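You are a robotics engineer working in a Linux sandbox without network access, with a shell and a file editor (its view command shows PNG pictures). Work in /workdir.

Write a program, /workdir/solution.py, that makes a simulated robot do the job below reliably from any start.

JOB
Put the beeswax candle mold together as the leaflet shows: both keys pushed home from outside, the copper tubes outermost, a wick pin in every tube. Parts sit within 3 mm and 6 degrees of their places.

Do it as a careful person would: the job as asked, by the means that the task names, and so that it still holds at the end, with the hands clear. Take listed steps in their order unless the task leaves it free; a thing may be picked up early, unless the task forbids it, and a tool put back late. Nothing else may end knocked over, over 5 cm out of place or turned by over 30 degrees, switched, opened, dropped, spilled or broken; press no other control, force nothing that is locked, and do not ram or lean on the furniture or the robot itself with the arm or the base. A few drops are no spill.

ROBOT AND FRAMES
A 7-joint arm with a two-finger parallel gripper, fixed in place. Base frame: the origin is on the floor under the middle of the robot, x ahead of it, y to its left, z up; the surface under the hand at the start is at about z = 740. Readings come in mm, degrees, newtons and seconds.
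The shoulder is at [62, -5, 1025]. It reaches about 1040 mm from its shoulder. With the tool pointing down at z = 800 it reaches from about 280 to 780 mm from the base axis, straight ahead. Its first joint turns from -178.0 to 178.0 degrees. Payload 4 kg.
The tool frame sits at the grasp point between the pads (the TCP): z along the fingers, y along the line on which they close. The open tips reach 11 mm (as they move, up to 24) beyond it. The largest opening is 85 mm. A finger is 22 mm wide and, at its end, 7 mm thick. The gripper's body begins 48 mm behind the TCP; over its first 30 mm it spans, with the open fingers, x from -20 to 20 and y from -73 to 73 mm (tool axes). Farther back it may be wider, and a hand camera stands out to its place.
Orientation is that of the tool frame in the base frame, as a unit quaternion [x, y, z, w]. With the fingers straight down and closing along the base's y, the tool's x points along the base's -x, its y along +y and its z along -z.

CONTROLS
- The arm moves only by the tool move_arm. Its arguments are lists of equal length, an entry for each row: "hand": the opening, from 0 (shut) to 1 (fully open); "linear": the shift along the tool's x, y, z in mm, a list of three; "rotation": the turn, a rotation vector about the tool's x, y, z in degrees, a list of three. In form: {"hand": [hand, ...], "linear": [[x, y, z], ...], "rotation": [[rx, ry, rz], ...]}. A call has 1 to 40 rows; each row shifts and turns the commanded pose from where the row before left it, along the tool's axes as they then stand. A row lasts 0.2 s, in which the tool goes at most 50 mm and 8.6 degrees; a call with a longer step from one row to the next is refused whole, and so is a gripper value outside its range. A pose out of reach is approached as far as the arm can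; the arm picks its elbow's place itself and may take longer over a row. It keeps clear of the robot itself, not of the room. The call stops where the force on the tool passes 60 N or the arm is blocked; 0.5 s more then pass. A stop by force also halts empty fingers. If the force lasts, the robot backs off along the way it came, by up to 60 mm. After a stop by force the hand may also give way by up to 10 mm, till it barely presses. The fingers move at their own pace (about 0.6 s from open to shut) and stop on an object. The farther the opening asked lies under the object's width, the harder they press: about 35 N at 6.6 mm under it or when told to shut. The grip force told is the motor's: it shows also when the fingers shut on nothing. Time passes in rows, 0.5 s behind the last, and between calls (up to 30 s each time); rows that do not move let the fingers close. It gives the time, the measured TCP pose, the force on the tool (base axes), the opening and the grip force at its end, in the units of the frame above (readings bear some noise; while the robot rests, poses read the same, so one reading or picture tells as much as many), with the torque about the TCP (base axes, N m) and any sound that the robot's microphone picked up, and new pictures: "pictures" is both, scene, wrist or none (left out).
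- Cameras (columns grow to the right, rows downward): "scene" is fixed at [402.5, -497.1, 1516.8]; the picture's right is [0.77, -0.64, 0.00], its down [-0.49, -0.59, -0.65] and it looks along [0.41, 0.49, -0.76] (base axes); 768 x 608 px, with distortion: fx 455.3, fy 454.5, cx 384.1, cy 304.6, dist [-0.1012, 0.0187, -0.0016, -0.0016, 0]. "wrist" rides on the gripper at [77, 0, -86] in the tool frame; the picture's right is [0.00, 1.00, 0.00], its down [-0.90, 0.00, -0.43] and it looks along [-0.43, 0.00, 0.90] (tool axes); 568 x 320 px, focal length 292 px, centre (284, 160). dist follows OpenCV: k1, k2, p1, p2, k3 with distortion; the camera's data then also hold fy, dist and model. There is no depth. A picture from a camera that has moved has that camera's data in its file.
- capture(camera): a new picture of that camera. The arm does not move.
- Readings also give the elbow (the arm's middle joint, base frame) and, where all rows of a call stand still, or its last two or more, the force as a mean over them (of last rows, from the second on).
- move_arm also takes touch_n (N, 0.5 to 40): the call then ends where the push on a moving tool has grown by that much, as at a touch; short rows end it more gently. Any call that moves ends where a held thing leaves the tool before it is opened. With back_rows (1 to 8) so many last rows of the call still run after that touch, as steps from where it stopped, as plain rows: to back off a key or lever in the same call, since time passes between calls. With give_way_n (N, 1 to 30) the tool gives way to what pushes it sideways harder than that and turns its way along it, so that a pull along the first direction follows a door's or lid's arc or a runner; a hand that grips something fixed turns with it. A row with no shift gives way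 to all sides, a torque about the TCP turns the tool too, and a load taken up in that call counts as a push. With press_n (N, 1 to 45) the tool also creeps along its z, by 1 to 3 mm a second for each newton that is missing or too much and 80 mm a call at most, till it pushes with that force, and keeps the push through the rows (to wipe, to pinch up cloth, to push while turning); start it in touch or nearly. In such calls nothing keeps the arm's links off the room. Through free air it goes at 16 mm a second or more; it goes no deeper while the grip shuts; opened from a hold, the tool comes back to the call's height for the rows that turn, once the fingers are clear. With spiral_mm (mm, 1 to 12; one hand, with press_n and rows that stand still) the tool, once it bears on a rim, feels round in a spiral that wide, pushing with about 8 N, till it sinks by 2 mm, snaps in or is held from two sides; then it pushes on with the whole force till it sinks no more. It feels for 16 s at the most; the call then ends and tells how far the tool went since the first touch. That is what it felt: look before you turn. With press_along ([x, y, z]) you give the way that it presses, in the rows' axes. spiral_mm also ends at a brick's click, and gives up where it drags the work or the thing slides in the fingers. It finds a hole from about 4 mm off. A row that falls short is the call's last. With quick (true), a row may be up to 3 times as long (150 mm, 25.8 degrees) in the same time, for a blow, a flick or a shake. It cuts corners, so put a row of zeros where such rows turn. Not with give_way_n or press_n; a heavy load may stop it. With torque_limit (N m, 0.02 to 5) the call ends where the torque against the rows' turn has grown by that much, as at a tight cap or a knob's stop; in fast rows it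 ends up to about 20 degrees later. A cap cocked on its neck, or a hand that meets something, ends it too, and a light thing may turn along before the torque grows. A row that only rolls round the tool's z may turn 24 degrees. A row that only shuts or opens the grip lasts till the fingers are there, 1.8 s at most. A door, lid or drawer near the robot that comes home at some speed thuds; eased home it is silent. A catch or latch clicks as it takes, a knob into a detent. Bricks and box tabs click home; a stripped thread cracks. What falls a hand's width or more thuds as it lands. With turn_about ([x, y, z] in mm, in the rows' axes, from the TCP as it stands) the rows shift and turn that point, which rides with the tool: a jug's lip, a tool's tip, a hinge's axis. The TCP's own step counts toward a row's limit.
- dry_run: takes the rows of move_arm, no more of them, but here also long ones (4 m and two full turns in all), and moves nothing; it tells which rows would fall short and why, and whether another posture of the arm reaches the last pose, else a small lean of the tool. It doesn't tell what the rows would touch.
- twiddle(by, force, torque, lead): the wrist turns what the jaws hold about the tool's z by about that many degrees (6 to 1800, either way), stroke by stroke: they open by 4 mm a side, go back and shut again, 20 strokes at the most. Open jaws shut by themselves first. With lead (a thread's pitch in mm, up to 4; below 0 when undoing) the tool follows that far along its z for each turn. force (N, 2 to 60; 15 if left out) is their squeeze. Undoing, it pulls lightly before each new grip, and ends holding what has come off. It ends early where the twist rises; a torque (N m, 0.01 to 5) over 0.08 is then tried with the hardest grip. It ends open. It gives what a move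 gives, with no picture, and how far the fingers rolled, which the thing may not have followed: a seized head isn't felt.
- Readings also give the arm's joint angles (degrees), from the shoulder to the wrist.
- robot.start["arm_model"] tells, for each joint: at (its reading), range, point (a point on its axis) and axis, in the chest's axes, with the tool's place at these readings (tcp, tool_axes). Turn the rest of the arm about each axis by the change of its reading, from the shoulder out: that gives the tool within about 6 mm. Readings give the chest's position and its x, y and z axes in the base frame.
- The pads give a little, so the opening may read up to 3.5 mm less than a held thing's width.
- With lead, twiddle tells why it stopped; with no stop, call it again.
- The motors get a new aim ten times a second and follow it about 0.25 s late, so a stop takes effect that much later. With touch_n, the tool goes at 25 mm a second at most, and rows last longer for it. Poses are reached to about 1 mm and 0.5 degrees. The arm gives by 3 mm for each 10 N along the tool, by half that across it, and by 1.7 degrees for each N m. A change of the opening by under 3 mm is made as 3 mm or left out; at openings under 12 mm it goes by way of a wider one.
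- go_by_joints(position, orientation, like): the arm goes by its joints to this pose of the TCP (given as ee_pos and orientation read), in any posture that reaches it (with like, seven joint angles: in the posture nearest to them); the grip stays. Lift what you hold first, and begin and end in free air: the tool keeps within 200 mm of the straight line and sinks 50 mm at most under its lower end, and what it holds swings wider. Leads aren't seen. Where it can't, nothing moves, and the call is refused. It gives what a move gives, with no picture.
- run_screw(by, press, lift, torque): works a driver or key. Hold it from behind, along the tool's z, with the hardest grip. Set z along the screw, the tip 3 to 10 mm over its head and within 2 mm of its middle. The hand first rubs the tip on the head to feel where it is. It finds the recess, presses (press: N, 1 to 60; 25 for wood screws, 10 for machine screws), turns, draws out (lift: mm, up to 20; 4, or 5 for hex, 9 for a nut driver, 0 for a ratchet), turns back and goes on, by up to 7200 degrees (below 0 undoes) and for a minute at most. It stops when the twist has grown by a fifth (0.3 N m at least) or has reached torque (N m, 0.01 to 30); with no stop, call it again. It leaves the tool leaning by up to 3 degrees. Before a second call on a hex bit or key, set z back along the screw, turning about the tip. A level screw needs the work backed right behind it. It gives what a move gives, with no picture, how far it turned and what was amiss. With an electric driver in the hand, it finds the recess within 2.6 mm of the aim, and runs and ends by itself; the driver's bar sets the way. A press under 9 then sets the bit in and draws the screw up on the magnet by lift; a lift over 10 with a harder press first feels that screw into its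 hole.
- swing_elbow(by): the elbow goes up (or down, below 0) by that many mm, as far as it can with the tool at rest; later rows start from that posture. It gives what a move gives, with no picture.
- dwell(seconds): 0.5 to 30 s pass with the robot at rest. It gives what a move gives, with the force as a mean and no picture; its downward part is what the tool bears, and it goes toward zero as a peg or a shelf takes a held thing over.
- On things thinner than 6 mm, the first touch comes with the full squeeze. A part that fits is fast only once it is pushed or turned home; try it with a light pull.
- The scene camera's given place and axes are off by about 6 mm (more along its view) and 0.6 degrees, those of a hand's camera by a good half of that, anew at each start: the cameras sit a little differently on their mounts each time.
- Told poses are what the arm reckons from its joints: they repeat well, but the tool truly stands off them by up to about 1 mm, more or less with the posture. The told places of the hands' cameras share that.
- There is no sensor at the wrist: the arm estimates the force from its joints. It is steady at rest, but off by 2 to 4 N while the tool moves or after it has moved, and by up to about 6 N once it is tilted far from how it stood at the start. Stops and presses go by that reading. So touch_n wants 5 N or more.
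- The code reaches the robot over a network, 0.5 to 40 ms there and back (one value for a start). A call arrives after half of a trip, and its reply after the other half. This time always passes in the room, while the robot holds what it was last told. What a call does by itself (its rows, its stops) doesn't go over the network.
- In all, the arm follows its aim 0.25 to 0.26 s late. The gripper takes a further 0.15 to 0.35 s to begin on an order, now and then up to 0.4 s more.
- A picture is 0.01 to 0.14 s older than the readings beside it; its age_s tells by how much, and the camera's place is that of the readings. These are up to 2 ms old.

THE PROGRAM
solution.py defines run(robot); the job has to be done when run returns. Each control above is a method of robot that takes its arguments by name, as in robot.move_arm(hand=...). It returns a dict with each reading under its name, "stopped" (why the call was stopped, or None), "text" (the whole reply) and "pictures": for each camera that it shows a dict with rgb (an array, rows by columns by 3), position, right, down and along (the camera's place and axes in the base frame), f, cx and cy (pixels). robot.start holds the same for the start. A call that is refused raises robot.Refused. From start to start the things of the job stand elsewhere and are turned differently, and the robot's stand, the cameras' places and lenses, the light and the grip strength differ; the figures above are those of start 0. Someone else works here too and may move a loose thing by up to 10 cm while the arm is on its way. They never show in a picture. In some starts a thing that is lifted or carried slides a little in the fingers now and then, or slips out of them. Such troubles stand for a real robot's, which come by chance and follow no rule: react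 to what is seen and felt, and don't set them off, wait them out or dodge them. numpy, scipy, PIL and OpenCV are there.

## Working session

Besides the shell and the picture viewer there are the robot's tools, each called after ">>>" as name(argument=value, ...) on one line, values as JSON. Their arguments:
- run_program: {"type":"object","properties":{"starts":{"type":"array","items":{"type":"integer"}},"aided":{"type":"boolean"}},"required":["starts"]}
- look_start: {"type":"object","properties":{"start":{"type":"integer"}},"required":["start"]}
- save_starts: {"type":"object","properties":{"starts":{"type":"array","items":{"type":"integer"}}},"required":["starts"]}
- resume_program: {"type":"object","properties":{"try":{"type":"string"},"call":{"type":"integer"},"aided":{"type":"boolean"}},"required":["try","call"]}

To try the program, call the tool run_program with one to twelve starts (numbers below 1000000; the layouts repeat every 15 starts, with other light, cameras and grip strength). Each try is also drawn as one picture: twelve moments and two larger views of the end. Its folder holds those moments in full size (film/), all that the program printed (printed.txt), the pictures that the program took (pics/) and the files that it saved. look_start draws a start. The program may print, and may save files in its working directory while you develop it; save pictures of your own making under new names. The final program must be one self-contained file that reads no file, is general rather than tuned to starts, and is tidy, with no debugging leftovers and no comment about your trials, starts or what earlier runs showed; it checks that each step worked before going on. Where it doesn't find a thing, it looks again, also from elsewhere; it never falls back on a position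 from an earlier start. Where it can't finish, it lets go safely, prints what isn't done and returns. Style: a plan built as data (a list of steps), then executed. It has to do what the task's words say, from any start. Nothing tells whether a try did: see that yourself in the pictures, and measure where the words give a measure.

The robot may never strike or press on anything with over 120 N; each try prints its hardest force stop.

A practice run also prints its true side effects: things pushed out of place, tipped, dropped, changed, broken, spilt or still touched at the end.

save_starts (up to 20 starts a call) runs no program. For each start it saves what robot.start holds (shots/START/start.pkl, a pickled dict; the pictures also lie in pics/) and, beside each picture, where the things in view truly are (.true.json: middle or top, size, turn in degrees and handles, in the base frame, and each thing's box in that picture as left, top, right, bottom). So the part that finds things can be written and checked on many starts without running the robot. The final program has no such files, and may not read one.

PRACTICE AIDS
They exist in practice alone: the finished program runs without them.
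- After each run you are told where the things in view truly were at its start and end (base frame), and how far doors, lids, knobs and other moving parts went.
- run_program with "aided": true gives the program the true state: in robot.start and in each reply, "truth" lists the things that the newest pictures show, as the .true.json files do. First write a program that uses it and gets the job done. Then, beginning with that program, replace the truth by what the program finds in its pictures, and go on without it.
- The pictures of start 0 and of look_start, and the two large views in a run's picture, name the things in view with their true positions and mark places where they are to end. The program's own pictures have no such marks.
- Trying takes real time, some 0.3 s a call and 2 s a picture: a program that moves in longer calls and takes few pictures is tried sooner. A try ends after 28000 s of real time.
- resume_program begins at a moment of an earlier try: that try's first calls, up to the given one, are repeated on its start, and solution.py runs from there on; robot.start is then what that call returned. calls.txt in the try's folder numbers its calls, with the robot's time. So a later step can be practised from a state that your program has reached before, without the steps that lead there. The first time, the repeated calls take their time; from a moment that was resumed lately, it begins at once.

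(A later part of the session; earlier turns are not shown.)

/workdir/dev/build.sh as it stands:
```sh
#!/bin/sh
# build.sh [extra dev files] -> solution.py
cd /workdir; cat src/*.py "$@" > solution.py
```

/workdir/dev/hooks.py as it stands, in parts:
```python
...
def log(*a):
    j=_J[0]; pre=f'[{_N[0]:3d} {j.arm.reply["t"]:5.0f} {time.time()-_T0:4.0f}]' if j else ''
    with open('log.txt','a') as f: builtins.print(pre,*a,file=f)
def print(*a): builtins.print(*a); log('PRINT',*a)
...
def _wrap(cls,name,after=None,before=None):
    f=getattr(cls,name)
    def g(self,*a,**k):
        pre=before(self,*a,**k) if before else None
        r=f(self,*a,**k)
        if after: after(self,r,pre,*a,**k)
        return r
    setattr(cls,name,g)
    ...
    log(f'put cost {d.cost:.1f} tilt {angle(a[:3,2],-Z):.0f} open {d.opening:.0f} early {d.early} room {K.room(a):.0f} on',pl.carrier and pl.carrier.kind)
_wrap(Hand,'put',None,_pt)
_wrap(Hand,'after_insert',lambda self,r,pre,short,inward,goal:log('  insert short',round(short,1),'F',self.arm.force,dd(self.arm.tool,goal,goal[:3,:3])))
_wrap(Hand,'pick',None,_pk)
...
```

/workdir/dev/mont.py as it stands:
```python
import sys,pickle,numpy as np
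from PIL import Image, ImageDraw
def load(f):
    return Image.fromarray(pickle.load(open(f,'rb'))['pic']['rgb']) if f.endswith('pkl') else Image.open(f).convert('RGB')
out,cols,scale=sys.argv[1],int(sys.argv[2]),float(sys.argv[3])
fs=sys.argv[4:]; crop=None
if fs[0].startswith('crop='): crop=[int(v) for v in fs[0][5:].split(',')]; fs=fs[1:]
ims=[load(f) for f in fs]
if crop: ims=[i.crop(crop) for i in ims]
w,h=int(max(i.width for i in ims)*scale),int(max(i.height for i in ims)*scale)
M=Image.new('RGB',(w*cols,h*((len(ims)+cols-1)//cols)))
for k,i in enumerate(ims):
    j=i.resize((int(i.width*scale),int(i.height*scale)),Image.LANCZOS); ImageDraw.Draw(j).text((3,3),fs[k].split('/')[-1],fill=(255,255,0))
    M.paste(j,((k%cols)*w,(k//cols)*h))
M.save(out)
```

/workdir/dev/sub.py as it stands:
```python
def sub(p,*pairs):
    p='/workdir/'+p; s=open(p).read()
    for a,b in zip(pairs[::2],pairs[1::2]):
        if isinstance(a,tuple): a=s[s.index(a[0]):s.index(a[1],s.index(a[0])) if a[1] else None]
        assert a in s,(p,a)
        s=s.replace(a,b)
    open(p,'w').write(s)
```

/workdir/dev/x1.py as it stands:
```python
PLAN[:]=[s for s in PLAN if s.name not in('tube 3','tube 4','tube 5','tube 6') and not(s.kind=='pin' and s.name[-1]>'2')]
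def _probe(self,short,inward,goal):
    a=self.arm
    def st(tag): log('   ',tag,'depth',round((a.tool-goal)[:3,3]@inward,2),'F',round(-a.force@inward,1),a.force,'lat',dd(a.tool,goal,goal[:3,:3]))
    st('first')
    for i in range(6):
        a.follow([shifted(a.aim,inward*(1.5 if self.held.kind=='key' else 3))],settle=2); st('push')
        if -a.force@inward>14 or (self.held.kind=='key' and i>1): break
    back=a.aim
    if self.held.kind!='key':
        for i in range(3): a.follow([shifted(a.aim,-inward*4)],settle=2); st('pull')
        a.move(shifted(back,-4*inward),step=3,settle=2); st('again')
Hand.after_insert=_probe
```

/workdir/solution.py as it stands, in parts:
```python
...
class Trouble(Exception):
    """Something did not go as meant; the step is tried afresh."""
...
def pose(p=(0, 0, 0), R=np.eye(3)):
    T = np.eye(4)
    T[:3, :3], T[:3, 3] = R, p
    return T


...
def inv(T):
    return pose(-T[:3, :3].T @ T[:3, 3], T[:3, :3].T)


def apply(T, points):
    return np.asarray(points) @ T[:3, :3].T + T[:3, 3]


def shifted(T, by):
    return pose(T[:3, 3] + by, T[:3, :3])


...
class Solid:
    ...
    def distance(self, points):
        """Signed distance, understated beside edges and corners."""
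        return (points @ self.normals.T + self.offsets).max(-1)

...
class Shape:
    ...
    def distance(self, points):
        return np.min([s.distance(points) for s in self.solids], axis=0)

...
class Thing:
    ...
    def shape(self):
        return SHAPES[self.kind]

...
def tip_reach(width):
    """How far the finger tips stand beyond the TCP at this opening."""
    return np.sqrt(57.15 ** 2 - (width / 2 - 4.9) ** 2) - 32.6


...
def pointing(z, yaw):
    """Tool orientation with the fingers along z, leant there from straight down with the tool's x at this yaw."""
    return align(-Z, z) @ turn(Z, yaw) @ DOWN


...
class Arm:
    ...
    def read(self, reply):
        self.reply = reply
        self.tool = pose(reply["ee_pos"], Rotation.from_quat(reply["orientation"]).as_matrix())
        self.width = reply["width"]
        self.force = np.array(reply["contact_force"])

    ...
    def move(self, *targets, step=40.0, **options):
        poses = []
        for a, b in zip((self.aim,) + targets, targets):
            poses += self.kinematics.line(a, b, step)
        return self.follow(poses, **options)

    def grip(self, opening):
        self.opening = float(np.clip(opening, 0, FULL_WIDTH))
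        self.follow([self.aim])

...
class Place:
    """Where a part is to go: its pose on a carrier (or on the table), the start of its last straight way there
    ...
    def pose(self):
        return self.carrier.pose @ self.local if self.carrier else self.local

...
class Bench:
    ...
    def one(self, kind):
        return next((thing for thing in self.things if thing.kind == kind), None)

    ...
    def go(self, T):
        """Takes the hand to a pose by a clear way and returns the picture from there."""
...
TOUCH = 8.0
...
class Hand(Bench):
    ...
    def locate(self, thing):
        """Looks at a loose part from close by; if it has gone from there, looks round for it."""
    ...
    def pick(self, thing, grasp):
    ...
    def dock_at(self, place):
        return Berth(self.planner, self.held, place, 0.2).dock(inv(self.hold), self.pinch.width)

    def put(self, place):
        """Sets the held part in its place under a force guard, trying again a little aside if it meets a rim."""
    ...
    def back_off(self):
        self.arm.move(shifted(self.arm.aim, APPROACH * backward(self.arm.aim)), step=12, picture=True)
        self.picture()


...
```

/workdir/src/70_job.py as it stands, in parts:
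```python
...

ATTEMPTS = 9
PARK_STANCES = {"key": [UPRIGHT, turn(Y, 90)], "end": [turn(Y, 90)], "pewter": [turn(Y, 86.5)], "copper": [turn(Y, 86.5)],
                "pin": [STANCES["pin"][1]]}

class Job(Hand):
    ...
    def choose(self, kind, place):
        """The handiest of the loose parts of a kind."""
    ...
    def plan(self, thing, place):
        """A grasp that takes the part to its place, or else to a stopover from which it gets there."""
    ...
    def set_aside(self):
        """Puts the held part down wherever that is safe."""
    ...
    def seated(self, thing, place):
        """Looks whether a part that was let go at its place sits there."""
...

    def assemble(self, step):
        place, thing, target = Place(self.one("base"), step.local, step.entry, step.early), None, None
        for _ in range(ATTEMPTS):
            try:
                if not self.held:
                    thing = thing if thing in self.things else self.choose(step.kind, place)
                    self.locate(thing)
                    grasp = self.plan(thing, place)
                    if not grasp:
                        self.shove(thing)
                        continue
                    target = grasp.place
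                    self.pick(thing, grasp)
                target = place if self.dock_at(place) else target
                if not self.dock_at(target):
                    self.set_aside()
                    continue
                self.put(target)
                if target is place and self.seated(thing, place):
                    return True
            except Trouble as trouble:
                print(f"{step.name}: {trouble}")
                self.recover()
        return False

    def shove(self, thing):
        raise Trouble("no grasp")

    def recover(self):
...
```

View /workdir/runs/014_start39/film.png

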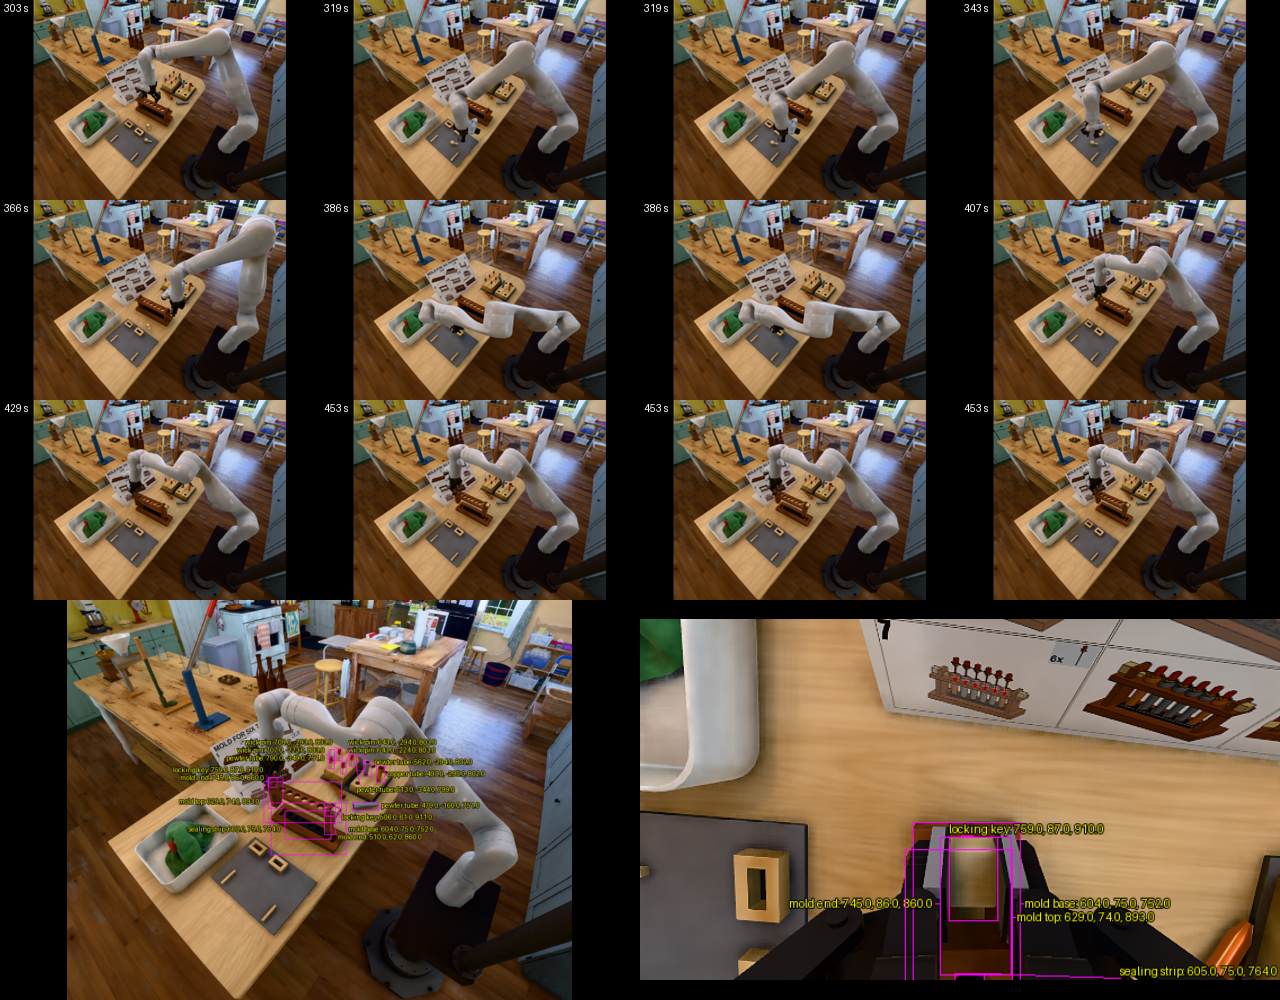

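```bash
cd /workdir; sed -n 155,195p runs/014_start39/calls.txt | cut -c1-250; ls runs/014_start39/film; ls runs/014_start39/*.jpg
```

```text
155 366.2 s move_arm
156 368.6 s move_arm
157 369.8 s move_arm
158 370.9 s move_arm
159 372.1 s move_arm
160 373.2 s move_arm
161 374.5 s move_arm
162 376.6 s move_arm
163 379.5 s move_arm
164 383.3 s move_arm
165 386.2 s move_arm
166 387.1 s move_arm
167 390.1 s move_arm
168 392.7 s move_arm
169 393.8 s move_arm
170 395.4 s move_arm
171 399.7 s move_arm
172 402.1 s move_arm
173 403.2 s move_arm
174 404.4 s move_arm
175 405.5 s move_arm
176 406.7 s move_arm
177 408.1 s move_arm
178 410.0 s move_arm
179 412.7 s move_arm
180 414.9 s move_arm
181 418.0 s move_arm
182 419.0 s move_arm
183 420.9 s move_arm
184 423.5 s move_arm
185 424.8 s move_arm
186 427.0 s move_arm
187 429.1 s move_arm
188 430.6 s move_arm
189 432.3 s move_arm
190 433.8 s move_arm
191 435.6 s move_arm
192 437.1 s move_arm
193 438.9 s move_arm
194 440.2 s move_arm
195 442.0 s move_arm
00_303s.png
01_319s.png
02_319s.png
03_343s.png
04_366s.png
05_386s.png
06_386s.png
07_407s.png
08_429s.png
09_453s.png
10_453s.png
11_453s.png
runs/014_start39/o018_hold.jpg
runs/014_start39/o019_hold.jpg
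runs/014_start39/o034_hold.jpg
runs/014_start39/o035_hold.jpg
runs/014_start39/o050_hold.jpg
```

```bash
cd /workdir; python dev/mont.py v/a.png 2 1 runs/014_start39/film/05_386s.png runs/014_start39/film/07_407s.png runs/014_start39/film/08_429s.png runs/014_start39/film/11_453s.png; python - <<'E'
import json,glob,numpy as np
for f in sorted(glob.glob('/workdir/runs/014_start39/pics/*.json'))[12:]:
    d=json.load(open(f)); print(f[-14:],np.round(d['position']),np.round(d['right'],2),np.round(d['along'],2))
E
```

```text
181_wrist.json [493. 316. 906.] [-0.43  0.9  -0.01] [ 0.4   0.18 -0.9 ]
184_wrist.json [493. 316. 882.] [-0.43  0.9  -0.01] [ 0.4   0.18 -0.9 ]
185_wrist.json [513.  68. 966.] [ 0.08 -1.   -0.  ] [-0.44 -0.04 -0.9 ]
192_wrist.json [ 552.   71. 1011.] [ 0.08 -1.   -0.  ] [-0.44 -0.04 -0.9 ]
193_wrist.json [ 485.   62. 1051.] [ 0.08 -1.    0.01] [-0.14 -0.02 -0.99]
194_wrist.json [ 484.  -51. 1013.] [-0.02 -0.81 -0.58] [-0.13  0.58 -0.8 ]
195_wrist.json [602. 144. 928.] [-0.24 -0.96 -0.16] [-0.35  0.23 -0.91]
196_wrist.json [640. 266. 902.] [-0.05 -0.87  0.48] [-0.54 -0.38 -0.75]
199_wrist.json [611. 153. 917.] [-0.52 -0.86 -0.02] [-0.15  0.11 -0.98]
202_wrist.json [610. 154. 893.] [-0.52 -0.85 -0.02] [-0.14  0.11 -0.98]
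203_wrist.json [826.  94. 985.] [ 0.09 -1.    0.  ] [-0.18 -0.02 -0.98]
210_wrist.json [ 787.   91. 1031.] [ 0.08 -1.    0.  ] [-0.18 -0.02 -0.98]
211_wrist.json [ 732.   84. 1051.] [ 0.08 -1.    0.01] [-0.13 -0.02 -0.99]
212_wrist.json [ 732.  -29. 1013.] [-0.02 -0.81 -0.58] [-0.13  0.58 -0.81]
213_wrist.json [ 734.  -27. 1014.] [ 0.22 -0.79 -0.57] [-0.13  0.55 -0.82]
214_wrist.json [ 734.  143. 1043.] [ 0.04 -0.95  0.32] [-0.14 -0.32 -0.94]
216_wrist.json [ 794.   92. 1030.] [ 0.07 -1.    0.01] [-0.18 -0.02 -0.98]
219_wrist.json [ 795.   92. 1035.] [ 0.07 -1.    0.01] [-0.18 -0.02 -0.98]
220_wrist.json [ 827.   94. 1001.] [ 0.08 -1.   -0.  ] [-0.17 -0.01 -0.99]
222_wrist.json [ 825.   93. 1030.] [ 0.08 -1.    0.  ] [-0.18 -0.01 -0.98]
223_wrist.json [ 824.   95. 1000.] [ 0.08 -1.    0.  ] [-0.17 -0.02 -0.98]
224_wrist.json [ 824.   95. 1031.] [ 0.08 -1.    0.  ] [-0.18 -0.01 -0.98]
225_wrist.json [ 825.   95. 1000.] [ 0.09 -1.   -0.  ] [-0.18 -0.01 -0.98]
226_wrist.json [ 823.   94. 1030.] [ 0.09 -1.   -0.  ] [-0.18 -0.01 -0.98]
227_wrist.json [826.  95. 999.] [ 0.08 -1.    0.  ] [-0.18 -0.02 -0.98]
228_wrist.json [ 824.   95. 1030.] [ 0.08 -1.    0.  ] [-0.18 -0.02 -0.98]
229_wrist.json [ 825.   95. 1000.] [ 0.09 -1.    0.  ] [-0.17 -0.02 -0.98]
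230_wrist.json [ 823.   95. 1031.] [ 0.09 -1.   -0.  ] [-0.17 -0.02 -0.98]
231_wrist.json [826.  94. 999.] [ 0.08 -1.   -0.  ] [-0.18 -0.01 -0.98]
232_wrist.json [ 825.   93. 1030.] [ 0.08 -1.   -0.  ] [-0.18 -0.01 -0.98]
233_wrist.json [825.  95. 999.] [ 0.09 -1.    0.  ] [-0.18 -0.02 -0.98]
234_wrist.json [ 823.   96. 1031.] [ 0.09 -1.    0.01] [-0.18 -0.02 -0.98]
235_wrist.json [825.  94. 999.] [ 0.08 -1.   -0.  ] [-0.17 -0.01 -0.98]
236_wrist.json [ 824.   93. 1030.] [ 0.08 -1.   -0.  ] [-0.17 -0.01 -0.98]
```

View /workdir/v/a.png

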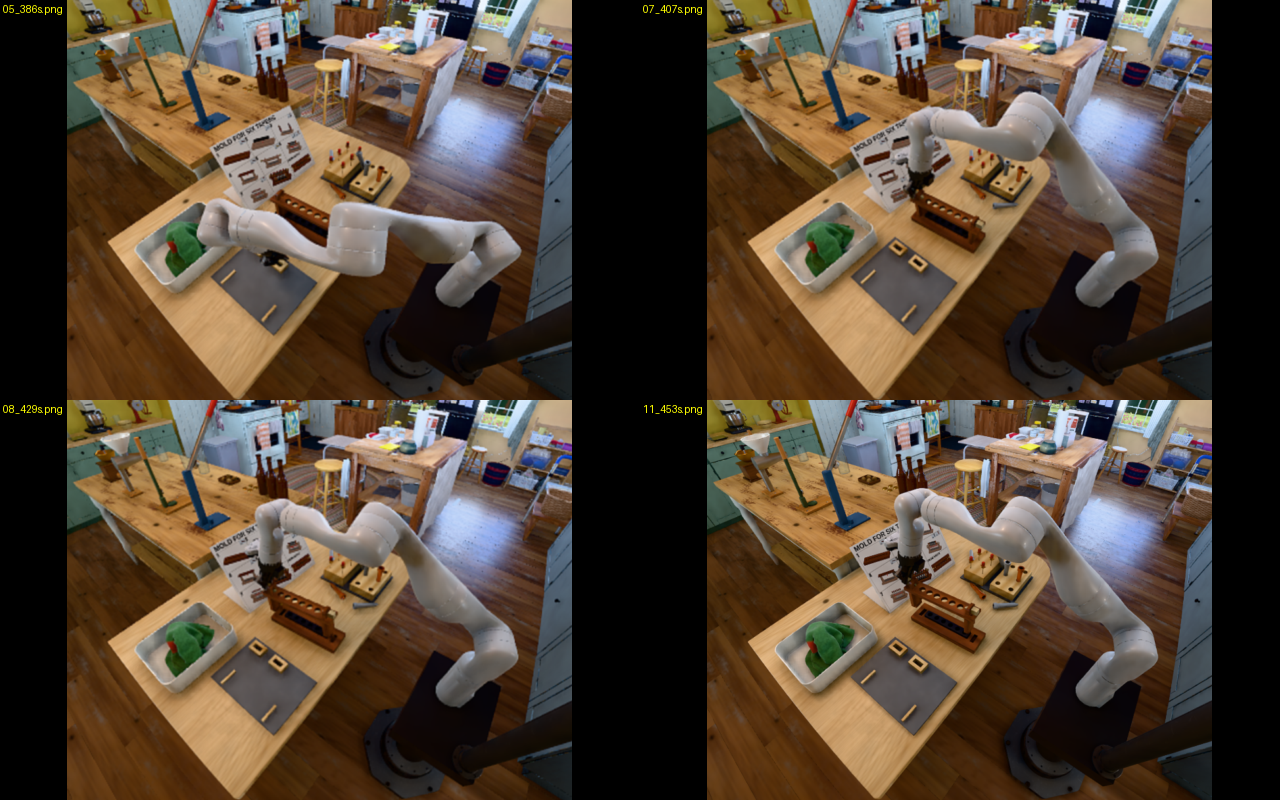

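```bash
cd /workdir; python - <<'E'
exec(open('dev/sub.py').read())
sub('src/70_job.py',('    def assemble(self, step):','    def shove(self, thing):'),'''    def push_home(self, key, place):
        """Drives a key in with one finger behind its head and the other behind the tenon."""
        out = max(0, (inv(place.pose) @ key.pose)[0, 3])
        tools = [place.pose @ pose((KEY_SPAN[0] + (np.ptp(KEY_SPAN) + out) / 2, 0, 3.5 + tip_reach(np.ptp(KEY_SPAN))),
                                   pointing(-Z, yaw)) for yaw in (90, -90)]
        tool, opening = max(tools, key=self.arm.kinematics.room), np.ptp(KEY_SPAN) + out + 20
        self.arm.grip(opening)
        self.go(shifted(tool, 30 * Z))
        if self.arm.move(tool, step=6, settle=1, touch_n=TOUCH):
            raise Trouble("the fingers met something on their way to the key")
        self.arm.grip(np.ptp(KEY_SPAN) - 10)
        self.squeezed = self.arm.width, self.arm.force
        key.pose = place.pose
        self.arm.grip(opening)
        self.back_off()

    def in_slot(self, thing, place):
        """Whether the part is a key whose shank has entered its tenon."""
        error = inv(place.pose) @ thing.pose
        return thing.kind == "key" and thing.shape.distance(apply(inv(error), (0, 0, -4.5))) < 0

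    def assemble(self, step):
        place, thing, target = Place(self.one("base"), step.local, step.entry, step.early), None, None
        for _ in range(ATTEMPTS):
            try:
                if not self.held:
                    thing = thing if thing in self.things else self.choose(step.kind, place)
                    self.locate(thing)
                if not self.held and not self.in_slot(thing, place):
                    grasp = self.plan(thing, place)
                    if not grasp:
                        self.shove(thing)
                        continue
                    target = grasp.place
                    self.pick(thing, grasp)
                if self.held:
                    target = place if self.dock_at(place) else target
                    if not self.dock_at(target):
                        self.set_aside()
                        continue
                    self.put(target)
                if self.in_slot(thing, place):
                    self.push_home(thing, place)
                if target is place and self.seated(thing, place):
                    return True
            except Trouble as trouble:
                print(f"{step.name}: {trouble}")
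                self.recover()
        return False

    def shove(self, thing):''','ATTEMPTS = 9\n','ATTEMPTS = 9\nKEY_SPAN = (-11.0, 24.0)  # from the tenon\'s inner face to the back of a key that is home\n')
s=open('dev/x1.py').read().replace("    st('first')\n","    st('first')\n    if self.held.kind=='key': return\n")
open('dev/x1.py','w').write(s)
s=open('dev/hooks.py').read().replace("_wrap(Hand,'put',None,_pt)","_wrap(Hand,'put',None,_pt)\n_wrap(Job,'push_home',lambda self,*a:log('  squeezed',*self.squeezed))")
open('dev/hooks.py','w').write(s)
E
cat dev/sub.py; sh dev/build.sh dev/hooks.py dev/x1.py; grep -n "def shove" solution.py
```

```text
def sub(p,*pairs):
    p='/workdir/'+p; s=open(p).read()
    for a,b in zip(pairs[::2],pairs[1::2]):
        if isinstance(a,tuple): a=s[s.index(a[0]):s.index(a[1],s.index(a[0])) if a[1] else None]
        assert a in s,(p,a)
        s=s.replace(a,b)
    open(p,'w').write(s)
1600:    def shove(self, thing):    def shove(self, thing):
```

```bash
cd /workdir; sed -i 's/    def shove(self, thing):    def shove(self, thing):/    def shove(self, thing):/' src/70_job.py; sh dev/build.sh dev/hooks.py dev/x1.py; python -c "import ast;ast.parse(open('solution.py').read())"
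```

```text
(no output)
```

>>> resume_program(try="011_start39", call=136)

```text
start 39: the program ran to its end; ended at 677 s after 167 calls; force stops 0; side effects: none; picture: runs/015_start39/film.png
truly, at the start (base frame, mm): mold base middle [603.0, 75.0, 752.0], turned -175.0 degrees; sealing strip middle [625.0, 327.0, 758.0], turned 0.0 degrees; mold end middle [580.0, 263.0, 816.0], turned -90.0 degrees; locking key middle [489.0, 273.0, 758.0], turned 23.0 degrees; mold end middle [680.0, 263.0, 816.0], turned -90.0 degrees; locking key middle [556.0, 190.0, 750.0], turned -32.0 degrees; mold top middle [585.0, 402.0, 764.0], turned 0.0 degrees; copper tube middle [497.0, -295.0, 802.0], turned -89.0 degrees; wick pin middle [643.0, -224.0, 803.0], turned -89.0 degrees; pewter tube middle [479.0, -160.0, 751.0], turned 135.0 degrees; wick pin middle [643.0, -294.0, 803.0], turned -89.0 degrees; pewter tube middle [790.0, -349.0, 751.0], turned -142.0 degrees; wick pin middle [644.0, -364.0, 803.0], turned -89.0 degrees; pewter tube middle [562.0, -294.0, 802.0], turned -89.0 degrees; wick pin middle [707.0, -223.0, 803.0], turned -89.0 degrees; pewter tube middle [613.0, -344.0, 799.0], turned -155.0 degrees
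truly, at the end (base frame, mm): mold base middle [605.0, 75.0, 752.0], turned -175.0 degrees; sealing strip middle [606.0, 75.0, 764.0], turned 5.0 degrees; mold end middle [488.0, 65.0, 814.0], turned 5.0 degrees; locking key middle [483.0, 65.0, 863.0], turned -175.0 degrees; mold end middle [723.0, 85.0, 814.0], turned 5.0 degrees; locking key middle [729.0, 85.0, 863.0], turned 5.0 degrees; mold top middle [606.0, 76.0, 846.0], turned 5.0 degrees; copper tube middle [527.0, 69.0, 813.0], turned -51.0 degrees; wick pin middle [527.0, 69.0, 834.0], turned -77.0 degrees; pewter tube middle [479.0, -160.0, 751.0], turned 135.0 degrees; wick pin middle [558.0, 71.0, 834.0], turned 5.0 degrees; pewter tube middle [790.0, -349.0, 751.0], turned -142.0 degrees; wick pin middle [644.0, -364.0, 803.0], turned -89.0 degrees; pewter tube middle [557.0, 71.0, 813.0], turned -56.0 degrees; wick pin middle [707.0, -223.0, 803.0], turned -89.0 degrees; pewter tube middle [613.0, -344.0, 799.0], turned -154.0 degrees
key 1: the key has moved
```

```bash
cd /workdir; tail -n +12 runs/015_start39/log.txt | cut -c1-170 | grep -v "  study"
```

```text
[ 13   347   43] locate key [549.5 340.9 757. ] up [  0.  -2. 100.] moved 91.4 q 0.65
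[ 13   347   43] pick key cost 1.5 at (16.5, 0, 0) w18 tilt 1 open 38 room 0 to base [484.   64.5 862.5]
[ 18   359   53]   hold [53, 61, 60, 61, 61] [-1.1  1.   0.4] [ 0.  -0.2  0.2] w 18.0
[ 18   359   53] put cost 0.3 tilt 0 open 38 early 0 room 32 on base
[ 19   367   67]   hold [49, 41, 45, 41, 43] [-0.1 -0.1 -0.1] [0.  0.2 0. ] w 18.0
[ 19   367   67]   mold 0.7 [-0.   0.1  0. ] [0. 0. 0.]
[ 20   370   71]     first depth 1.66 F 0.5 [-0.6  0.9  0.7] lat [ 1.7 -0.4 -0.2] [ 0.  -0.3  0.1]
[ 28   387   90]   squeezed 35.7 [-0.4  0.5  0.3]
[ 30   391   94]   mold 0.81 [-1.2  0.2  0. ] [ 0.   0.  -0.2]
[ 30   391   94] SEATED 0.740234665794498 [-0.3  0.6  0.8] 1.4
[ 30   391   94] ===== key 2
[ 32   397   99] locate key [554.3 190.8 749.8] up [ -0.   1. 100.] moved 1.8 q 0.71
[ 32   397   99] pick key cost 2.0 at (20, 0, 0) w18 tilt 15 open 38 room 19 to base [725.9  85.5 862.5]
[ 37   408  108]   hold [55, 46, 38, 42, 38] [0.  0.1 0.1] [ 0.   0.2 -0.1] w 18.0
[ 37   408  108] put cost 0.5 tilt 15 open 38 early 0 room 39 on base
[ 38   412  115]   hold [64, 55, 62, 55, 56] [ 0.1  0.1 -0.1] [ 0.  -0.3 -0.1] w 18.0
[ 38   412  115]   mold 0.41 [ 0.1 -0.   0. ] [ 0.  0. -0.]
[ 39   414  120]     first depth 0.48 F 1.3 [1.2 0.8 2. ] lat [-0.1 -0.3 -1.6] [-0.3  0.1  0.1]
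[ 47   432  140]   squeezed 36.0 [-0.4 -0.4 -0.1]
[ 49   438  146]   mold 0.82 [ 0.3 -0.3  0. ] [ 0.  0. -0.]
[ 49   438  146] SEATED 0.7837432820937071 [0.5 0.  0.7] 1.4
[ 49   438  146] ===== tube 1
[ 51   445  153] locate copper [ 498.1 -294.8  801.9] up [  0.  -0. 100.] moved 0.8 q 0.78
[ 51   445  153] pick copper cost 0.3 at (0, 0, 47) w28.4 tilt 0 open 48 room 43 to base [525.1  68.3 812.5]
[ 56   457  164]   hold [65, 65, 61, 48, 64] [-0.4  0.3  0. ] [-0.1 -0.4 -0. ] w 28.8
[ 56   457  164] put cost 0.3 tilt 0 open 48 early 0 room 37 on base
[ 57   462  171]   hold [76, 73, 49, 44, 69] [0.1 0.3 0. ] [-0.1 -0.  -0. ] w 28.8
[ 57   462  171]   mold 0.71 [-0.7 -0.2  0. ] [0. 0. 0.]
[ 58   467  178]     first depth -0.28 F 0.8 [0.1 0.3 0.8] lat [ 0.7  0.2 -0.3] [-0.   0.1  0.1]
[ 59   468  180]     push depth -0.28 F 5.2 [-0.7  0.6  5.2] lat [ 0.9  0.1 -0.3] [-0.   0.1  0.1]
[ 60   469  182]     push depth -0.18 F 10.5 [-2.1  0.4 10.5] lat [ 1.5  0.1 -0.2] [-0.1  0.2  0.1]
[ 61   470  184]     push depth 0.02 F 15.7 [-3.2 -1.  15.7] lat [ 1.9 -0.3  0. ] [-0.1  0.5  0.1]
[ 62   471  186]     pull depth -0.08 F 8.5 [-1.5  0.7  8.5] lat [ 1.6 -0.1 -0.1] [-0.   0.5  0.1]
[ 63   472  188]     pull depth -0.18 F 1.9 [-0.5  0.1  1.9] lat [ 1.6 -0.1 -0.2] [0.1 0.3 0.1]
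[ 64   474  190]     pull depth -2.88 F -2.3 [ 0.7  0.2 -2.3] lat [ 1.3 -0.3 -2.9] [0.2 0.1 0.1]
[ 65   475  192]     again depth -0.08 F -1.1 [ 0.6  0.3 -1.1] lat [ 1.2 -0.3 -0.1] [0.1 0.1 0.1]
[ 69   485  202]   mold 0.77 [0.5 0.  0. ] [ 0.  0. -0.]
[ 69   485  202] SEATED 0.6435530806403301 [0.9 0.3 0.1] 0.6
[ 69   485  202] ===== tube 2
[ 72   494  209] locate pewter [ 562.6 -293.9  802.4] up [ -0.   0. 100.] moved 1.0 q 0.75
[ 72   494  209] pick pewter cost 0.3 at (0, 0, 47) w28.4 tilt 0 open 48 room 48 to base [556.8  70.7 812.5]
[ 77   504  218]   hold [70, 69, 67, 53, 69] [0.  0.3 0. ] [-0.1 -0.2 -0. ] w 28.8
[ 77   504  218] put cost 0.3 tilt 0 open 48 early 0 room 41 on base
[ 78   508  225]   hold [81, 73, 62, 46, 70] [ 0.3 -0.   0. ] [ 0.1 -0.  -0. ] w 28.8
[ 78   508  225]   mold 0.7 [0.5 0.1 0. ] [0.  0.  0.1]
[ 79   514  232]     first depth -0.65 F -0.5 [ 0.9 -0.9 -0.5] lat [-0.  -0.5 -0.6] [-0.1  0.1  0. ]
[ 80   515  235]     push depth -0.55 F 4.6 [-0.3 -1.2  4.6] lat [ 0.2 -0.6 -0.5] [-0.1  0.1  0. ]
[ 81   516  238]     push depth -0.55 F 11.5 [-1.3 -1.  11.5] lat [ 0.4 -0.6 -0.5] [-0.1  0.2 -0.1]
[ 82   517  242]     push depth -0.55 F 14.8 [-1.6 -1.2 14.8] lat [ 0.5 -0.6 -0.5] [-0.2  0.4 -0.1]
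[ 83   518  244]     pull depth -0.55 F 9.4 [-0.6 -0.9  9.4] lat [ 0.5 -0.6 -0.5] [-0.2  0.4 -0.1]
[ 84   519  247]     pull depth -0.55 F 2.5 [ 1.1 -0.3  2.5] lat [ 0.3 -0.5 -0.5] [-0.1  0.2 -0.1]
[ 85   520  249]     pull depth -2.45 F -2.4 [ 0.  -0.6 -2.4] lat [-0.3 -0.6 -2.4] [-0.   0.1  0. ]
[ 86   522  251]     again depth -0.55 F -0.1 [-0.7 -0.2 -0.1] lat [-0.  -0.4 -0.5] [-0.1  0.1  0. ]
[ 90   531  260]   mold 0.67 [ 0.4 -0.2  0. ] [ 0.   0.  -0.1]
[ 90   531  260] SEATED 0.7667878242615435 [-1.   0.   0.1] 0.4
[ 90   531  260] ===== wick pin 1
[ 93   540  268] locate pin [ 642.3 -223.7  803.5] up [  2.  -3. 100.] moved 1.0 q 0.59
[ 93   540  268] pick pin cost 0.1 at (0, 0, 45) w14.8 tilt 2 open 35 room 38 to base [525.8  68.  836. ]
[ 98   550  278]   hold [39, 41, 45, 40, 45] [-9.6  0.4 13.4] [-0.1 -1.2  0. ] w 14.7
[ 98   550  278] put cost 0.0 tilt 1 open 35 early 0 room 42 on base
[ 99   555  284]   hold [58, 53, 49, 53, 56] [0.5 0.1 0. ] [-0.   0.6 -0. ] w 14.7
[ 99   555  284]   mold 0.71 [-0.3 -0.1  0. ] [0.  0.  0.1]
[100   557  287]    reply stopped in row 7: the force on the tool changed by as much as was asked; the commanded pose now lies on the row's line, as far along as the tool
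[100   557  287]     first depth -72.81 F -0.6 [-0.3  0.5 -0.6] lat [  1.2  -0.1 -72.8] [-0.2  0.5  0.2]
[101   558  288]     push depth -70.41 F -0.9 [-0.1  0.8 -0.9] lat [  1.2  -0.3 -70.4] [-0.1  0.5  0.2]
[102   559  291]     push depth -67.11 F -0.7 [-0.8  0.9 -0.7] lat [  1.   -0.4 -67.1] [-0.1  0.4  0.2]
[103   560  293]     push depth -64.01 F -0.6 [-0.8  1.  -0.6] lat [  0.9  -0.2 -64. ] [-0.1  0.5  0.2]
[104   562  296]     push depth -61.81 F -0.4 [-0.3  0.4 -0.4] lat [  0.9  -0.2 -61.8] [-0.1  0.5  0.2]
[105   563  298]     push depth -57.81 F -0.8 [ 0.3  0.3 -0.8] lat [  0.5  -0.1 -57.8] [-0.1  0.5  0.2]
[106   564  300]     push depth -55.11 F -0.3 [-1.  -0.4 -0.3] lat [  0.5  -0.4 -55.1] [-0.1  0.5  0.2]
[107   565  301]     pull depth -59.71 F -1.1 [-1.2  0.  -1.1] lat [  0.5  -0.2 -59.7] [-0.1  0.5  0.2]
[108   566  303]     pull depth -63.41 F -1.8 [-0.8  0.2 -1.8] lat [  0.4  -0.3 -63.4] [-0.1  0.5  0.2]
[109   567  304]     pull depth -67.51 F -1.6 [-0.2 -0.5 -1.6] lat [  0.4  -0.2 -67.5] [-0.1  0.5  0.2]
[110   569  306]     again depth -58.91 F -1.0 [ 0.   0.3 -1. ] lat [  0.3  -0.4 -58.9] [-0.1  0.5  0.2]
[111   570  308]   hold [58, 48, 48, 49, 45] [-0.1  0.1 -0. ] [-0. -0. -0.] w 14.7
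[111   570  308]   mold 0.65 [0.2 0.2 0. ] [0. 0. 0.]
[112   572  311]   hold [60, 52, 44, 49, 45] [ 0.2  0.  -0. ] [-0.   0.2  0. ] w 14.7
[112   572  311]   mold 0.7 [-0.1  0.3  0. ] [0. 0. 0.]
[113   577  316]     first depth 1.25 F -0.6 [ 0.9  0.4 -0.6] lat [-0.8  0.2  1.2] [-0.  -0.  -0.4]
[114   578  318]     push depth 4.55 F -0.3 [ 0.6 -0.1 -0.3] lat [-0.8  0.2  4.5] [-0.  -0.  -0.4]
[115   579  319]     push depth 4.75 F 2.9 [ 0.  -0.3  2.9] lat [-0.4  0.1  4.7] [-0.   0.1 -0.4]
[116   580  322]     push depth 4.75 F 8.6 [-1.3 -0.6  8.6] lat [-0.2  0.1  4.7] [-0.   0.1 -0.4]
[117   582  325]     push depth 4.85 F 13.6 [-1.9  0.  13.6] lat [-0.1 -0.2  4.8] [-0.   0.3 -0.4]
[118   583  327]     push depth 4.85 F 18.8 [-3.  -0.9 18.8] lat [ 0.4 -0.3  4.9] [-0.   0.5 -0.4]
[119   584  330]     pull depth 4.85 F 11.5 [-1.3 -0.8 11.5] lat [ 0.3 -0.3  4.9] [-0.   0.4 -0.4]
[120   585  332]     pull depth 4.75 F 4.6 [0.  0.6 4.6] lat [ 0.2 -0.1  4.8] [ 0.1  0.3 -0.4]
[121   586  334]     pull depth 3.65 F -0.4 [ 0.7  0.  -0.4] lat [-0.7  0.4  3.6] [-0.  -0.  -0.4]
[122   587  336]     again depth 4.45 F 3.6 [-0.4 -0.1  3.6] lat [-0.1  0.   4.4] [-0.   0.1 -0.4]
[126   595  343]   mold 0.67 [0.  0.3 0. ] [0. 0. 0.]
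[126   595  343] NOT SEATED 0.2681118256905602 [ 2.  -1.3  4.4] 3.4
[128   600  348] locate pin [533.9  70.9 844.5] up [  1.  -3. 100.] moved 10.6 q 0.55
[128   600  348] pick pin cost 0.0 at (0, 0, 45) w14.8 tilt 2 open 35 room 44 to base [525.5  68.5 836. ]
[133   610  359]   hold [55, 48, 47, 47, 47] [-0.4  0.3  0. ] [-0.1 -0.7  0. ] w 14.7
[133   610  359] put cost 0.0 tilt 1 open 35 early 0 room 40 on base
[134   611  362]   hold [67, 59, 58, 55, 54] [-0.1  0.   0. ] [ 0.  -0.3  0. ] w 14.7
[134   611  362]   mold 0.67 [ 0.2 -0.2  0. ] [ 0.  0. -0.]
[135   616  368]     first depth 1.63 F -0.1 [ 0.   0.4 -0.1] lat [ 0.1 -0.5  1.6] [ 0.1  0.1 -0.1]
[136   617  370]     push depth 1.73 F 5.0 [-0.9  0.2  5. ] lat [ 0.3 -0.5  1.7] [ 0.1  0.1 -0.1]
[137   618  372]     push depth 1.93 F 10.0 [-1.2  0.8 10. ] lat [ 0.3 -0.4  1.9] [ 0.1  0.2 -0.1]
[138   620  375]     push depth 1.93 F 13.8 [-2.3  0.7 13.8] lat [ 0.5 -0.3  1.9] [ 0.1  0.4 -0.1]
[139   621  378]     push depth 1.93 F 19.1 [-4.1  0.5 19.1] lat [ 0.7 -0.4  1.9] [ 0.1  0.5 -0.1]
[140   622  381]     pull depth 1.83 F 12.0 [-2.2  0.7 12. ] lat [ 0.8 -0.4  1.8] [ 0.1  0.5 -0.1]
[141   623  384]     pull depth 1.83 F 6.9 [-0.9  0.8  6.9] lat [ 0.7 -0.4  1.8] [-0.   0.2 -0.1]
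[142   624  386]     pull depth 1.53 F 0.2 [0.  0.5 0.2] lat [-0.1  0.2  1.5] [-0.2  0.1 -0.1]
[143   625  389]     again depth 0.63 F -0.7 [-0.2  0.4 -0.7] lat [ 0.1 -1.2  0.6] [ 0.1  0.5 -0.1]
[147   632  395]   mold 0.78 [ 0.3 -0.5  0. ] [ 0.  0. -0.]
[147   632  395] SEATED 0.5598888137018585 [ 0.3 -0.5 -1.2] 1.8
[147   632  395] ===== wick pin 2
[149   639  402] locate pin [ 643.5 -294.   803.3] up [  1.  -3. 100.] moved 1.1 q 0.65
[149   639  402] pick pin cost 0.2 at (0, 0, 45) w14.8 tilt 2 open 35 room 33 to base [558.   70.5 836. ]
[154   652  414]   hold [41, 35, 37, 34, 39] [0.1 0.4 0. ] [-0.3 -0.3 -0. ] w 14.7
[154   652  414] put cost 0.0 tilt 0 open 35 early 0 room 43 on base
[155   657  421]   hold [56, 48, 50, 45, 50] [-0.1  0.2 -0. ] [-0.1 -0.  -0. ] w 14.7
[155   657  421]   mold 0.71 [-0.1  0.   0. ] [0. 0. 0.]
[156   662  427]     first depth 1.01 F 3.1 [-1.5 -0.1  3.1] lat [-0.  -0.5  1. ] [-0.1 -0.  -0.2]
[157   663  429]     push depth 1.11 F 8.4 [-2.3 -0.3  8.4] lat [ 0.3 -0.4  1.1] [-0.1 -0.  -0.3]
[158   664  432]     push depth 1.21 F 11.4 [-3.4 -0.3 11.4] lat [ 0.5 -0.5  1.2] [-0.3  0.1 -0.2]
[159   665  435]     push depth 1.31 F 16.4 [-4.1  0.1 16.4] lat [ 0.7 -0.6  1.3] [-0.3  0.3 -0.3]
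[160   666  438]     pull depth 1.21 F 11.3 [-2.9  0.3 11.3] lat [ 0.6 -0.5  1.2] [-0.2  0.3 -0.3]
[161   668  440]     pull depth 1.21 F 4.3 [-1.   0.6  4.3] lat [ 0.4 -0.4  1.2] [-0.2  0.2 -0.3]
[162   669  442]     pull depth -1.39 F 0.1 [-1.   0.   0.1] lat [-0.1 -0.5 -1.4] [-0.1 -0.  -0.2]
[163   670  444]     again depth 1.01 F 2.6 [-1.   0.3  2.6] lat [ 0.2 -0.4  1. ] [-0.1  0.1 -0.2]
[167   677  451]   mold 0.76 [ 0.2 -0.   0. ] [ 0.  0. -0.]
[167   677  451] SEATED 0.6001252091518429 [ 0.1 -1.1 -0.3] 1.6
```

View /workdir/runs/015_start39/film.png

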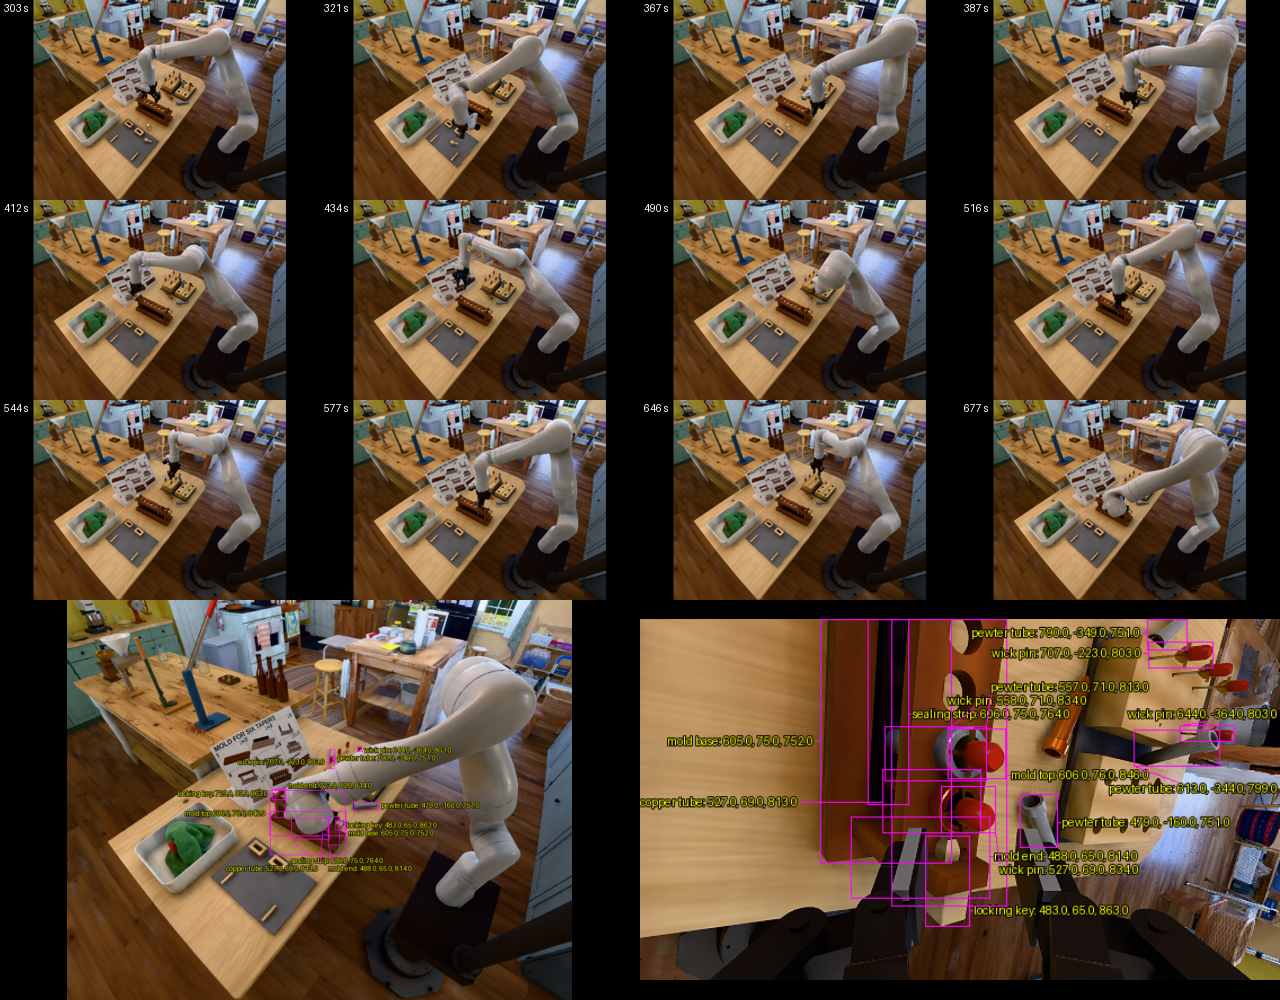

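```bash
cd /workdir; R=runs/015_start39; python dev/mont.py v/a.png 3 1 crop=380,140,760,640 $R/o098_hold.jpg $R/o099_hold.jpg $R/o133_hold.jpg $R/o154_hold.jpg $R/o155_hold.jpg $R/o057_hold.jpg; ls $R/pics | tr '\n' ' ' | sed 's/_wrist.json//g; s/[0-9]*_wrist.png//g'
```

```text
164  165  166  168  170  172  173  174  175  176  177  179  181  184  185  189  191  195  197  198  199  200  202  205  206  210  212  216  217  219  220  221  223  226  227  238  239  240  241  244  246  249  250  261  262  263  265  266  268  272  273  285  286  299  300  301  302  303  305  308  310  321  322  323  324  325  327  331  332  342  343  344  
```

View /workdir/v/a.png

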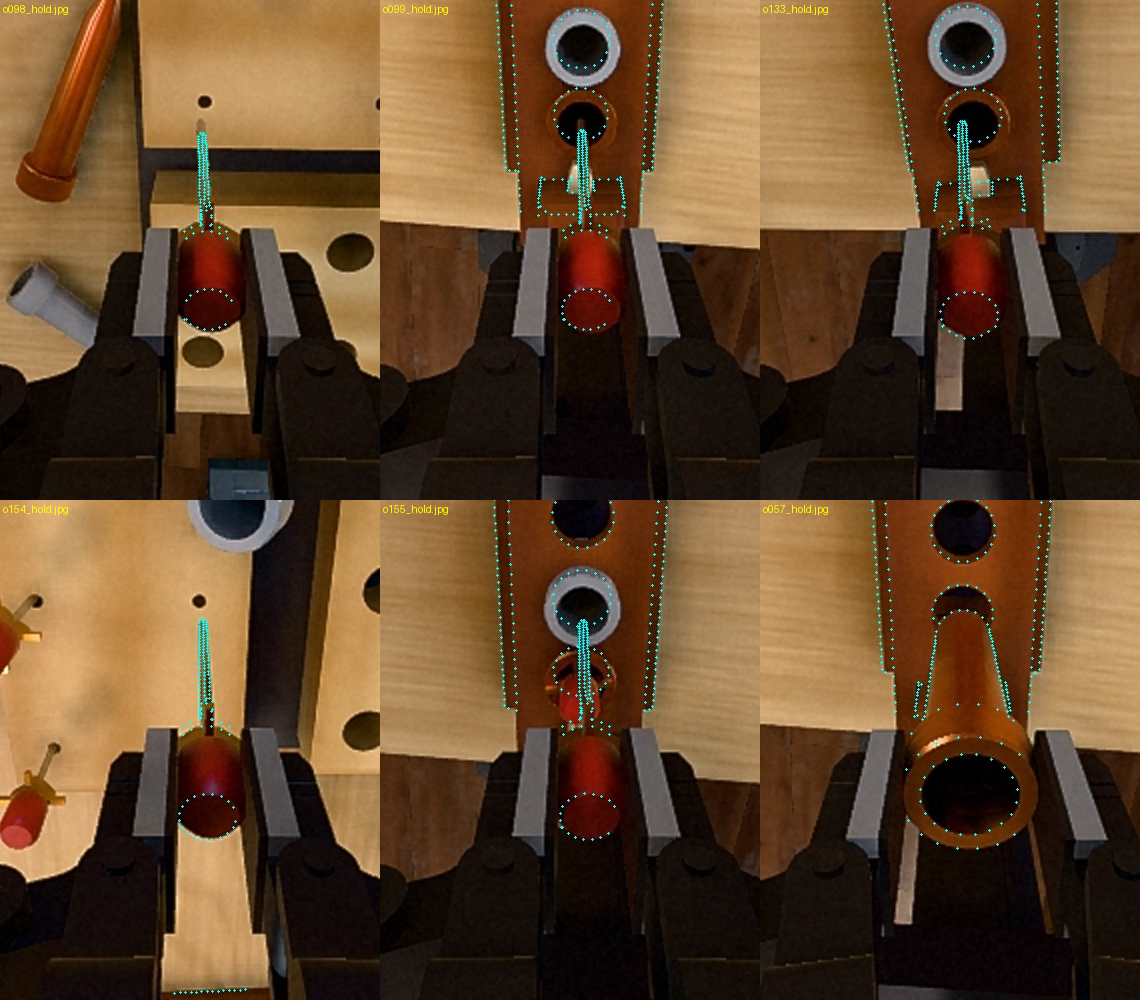

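```bash
cd /workdir; R=runs/015_start39/pics; python dev/mont.py v/a.png 2 3 crop=190,50,390,190 $R/197_wrist.png $R/198_wrist.png $R/217_wrist.png $R/219_wrist.png
```

```text
(no output)
```

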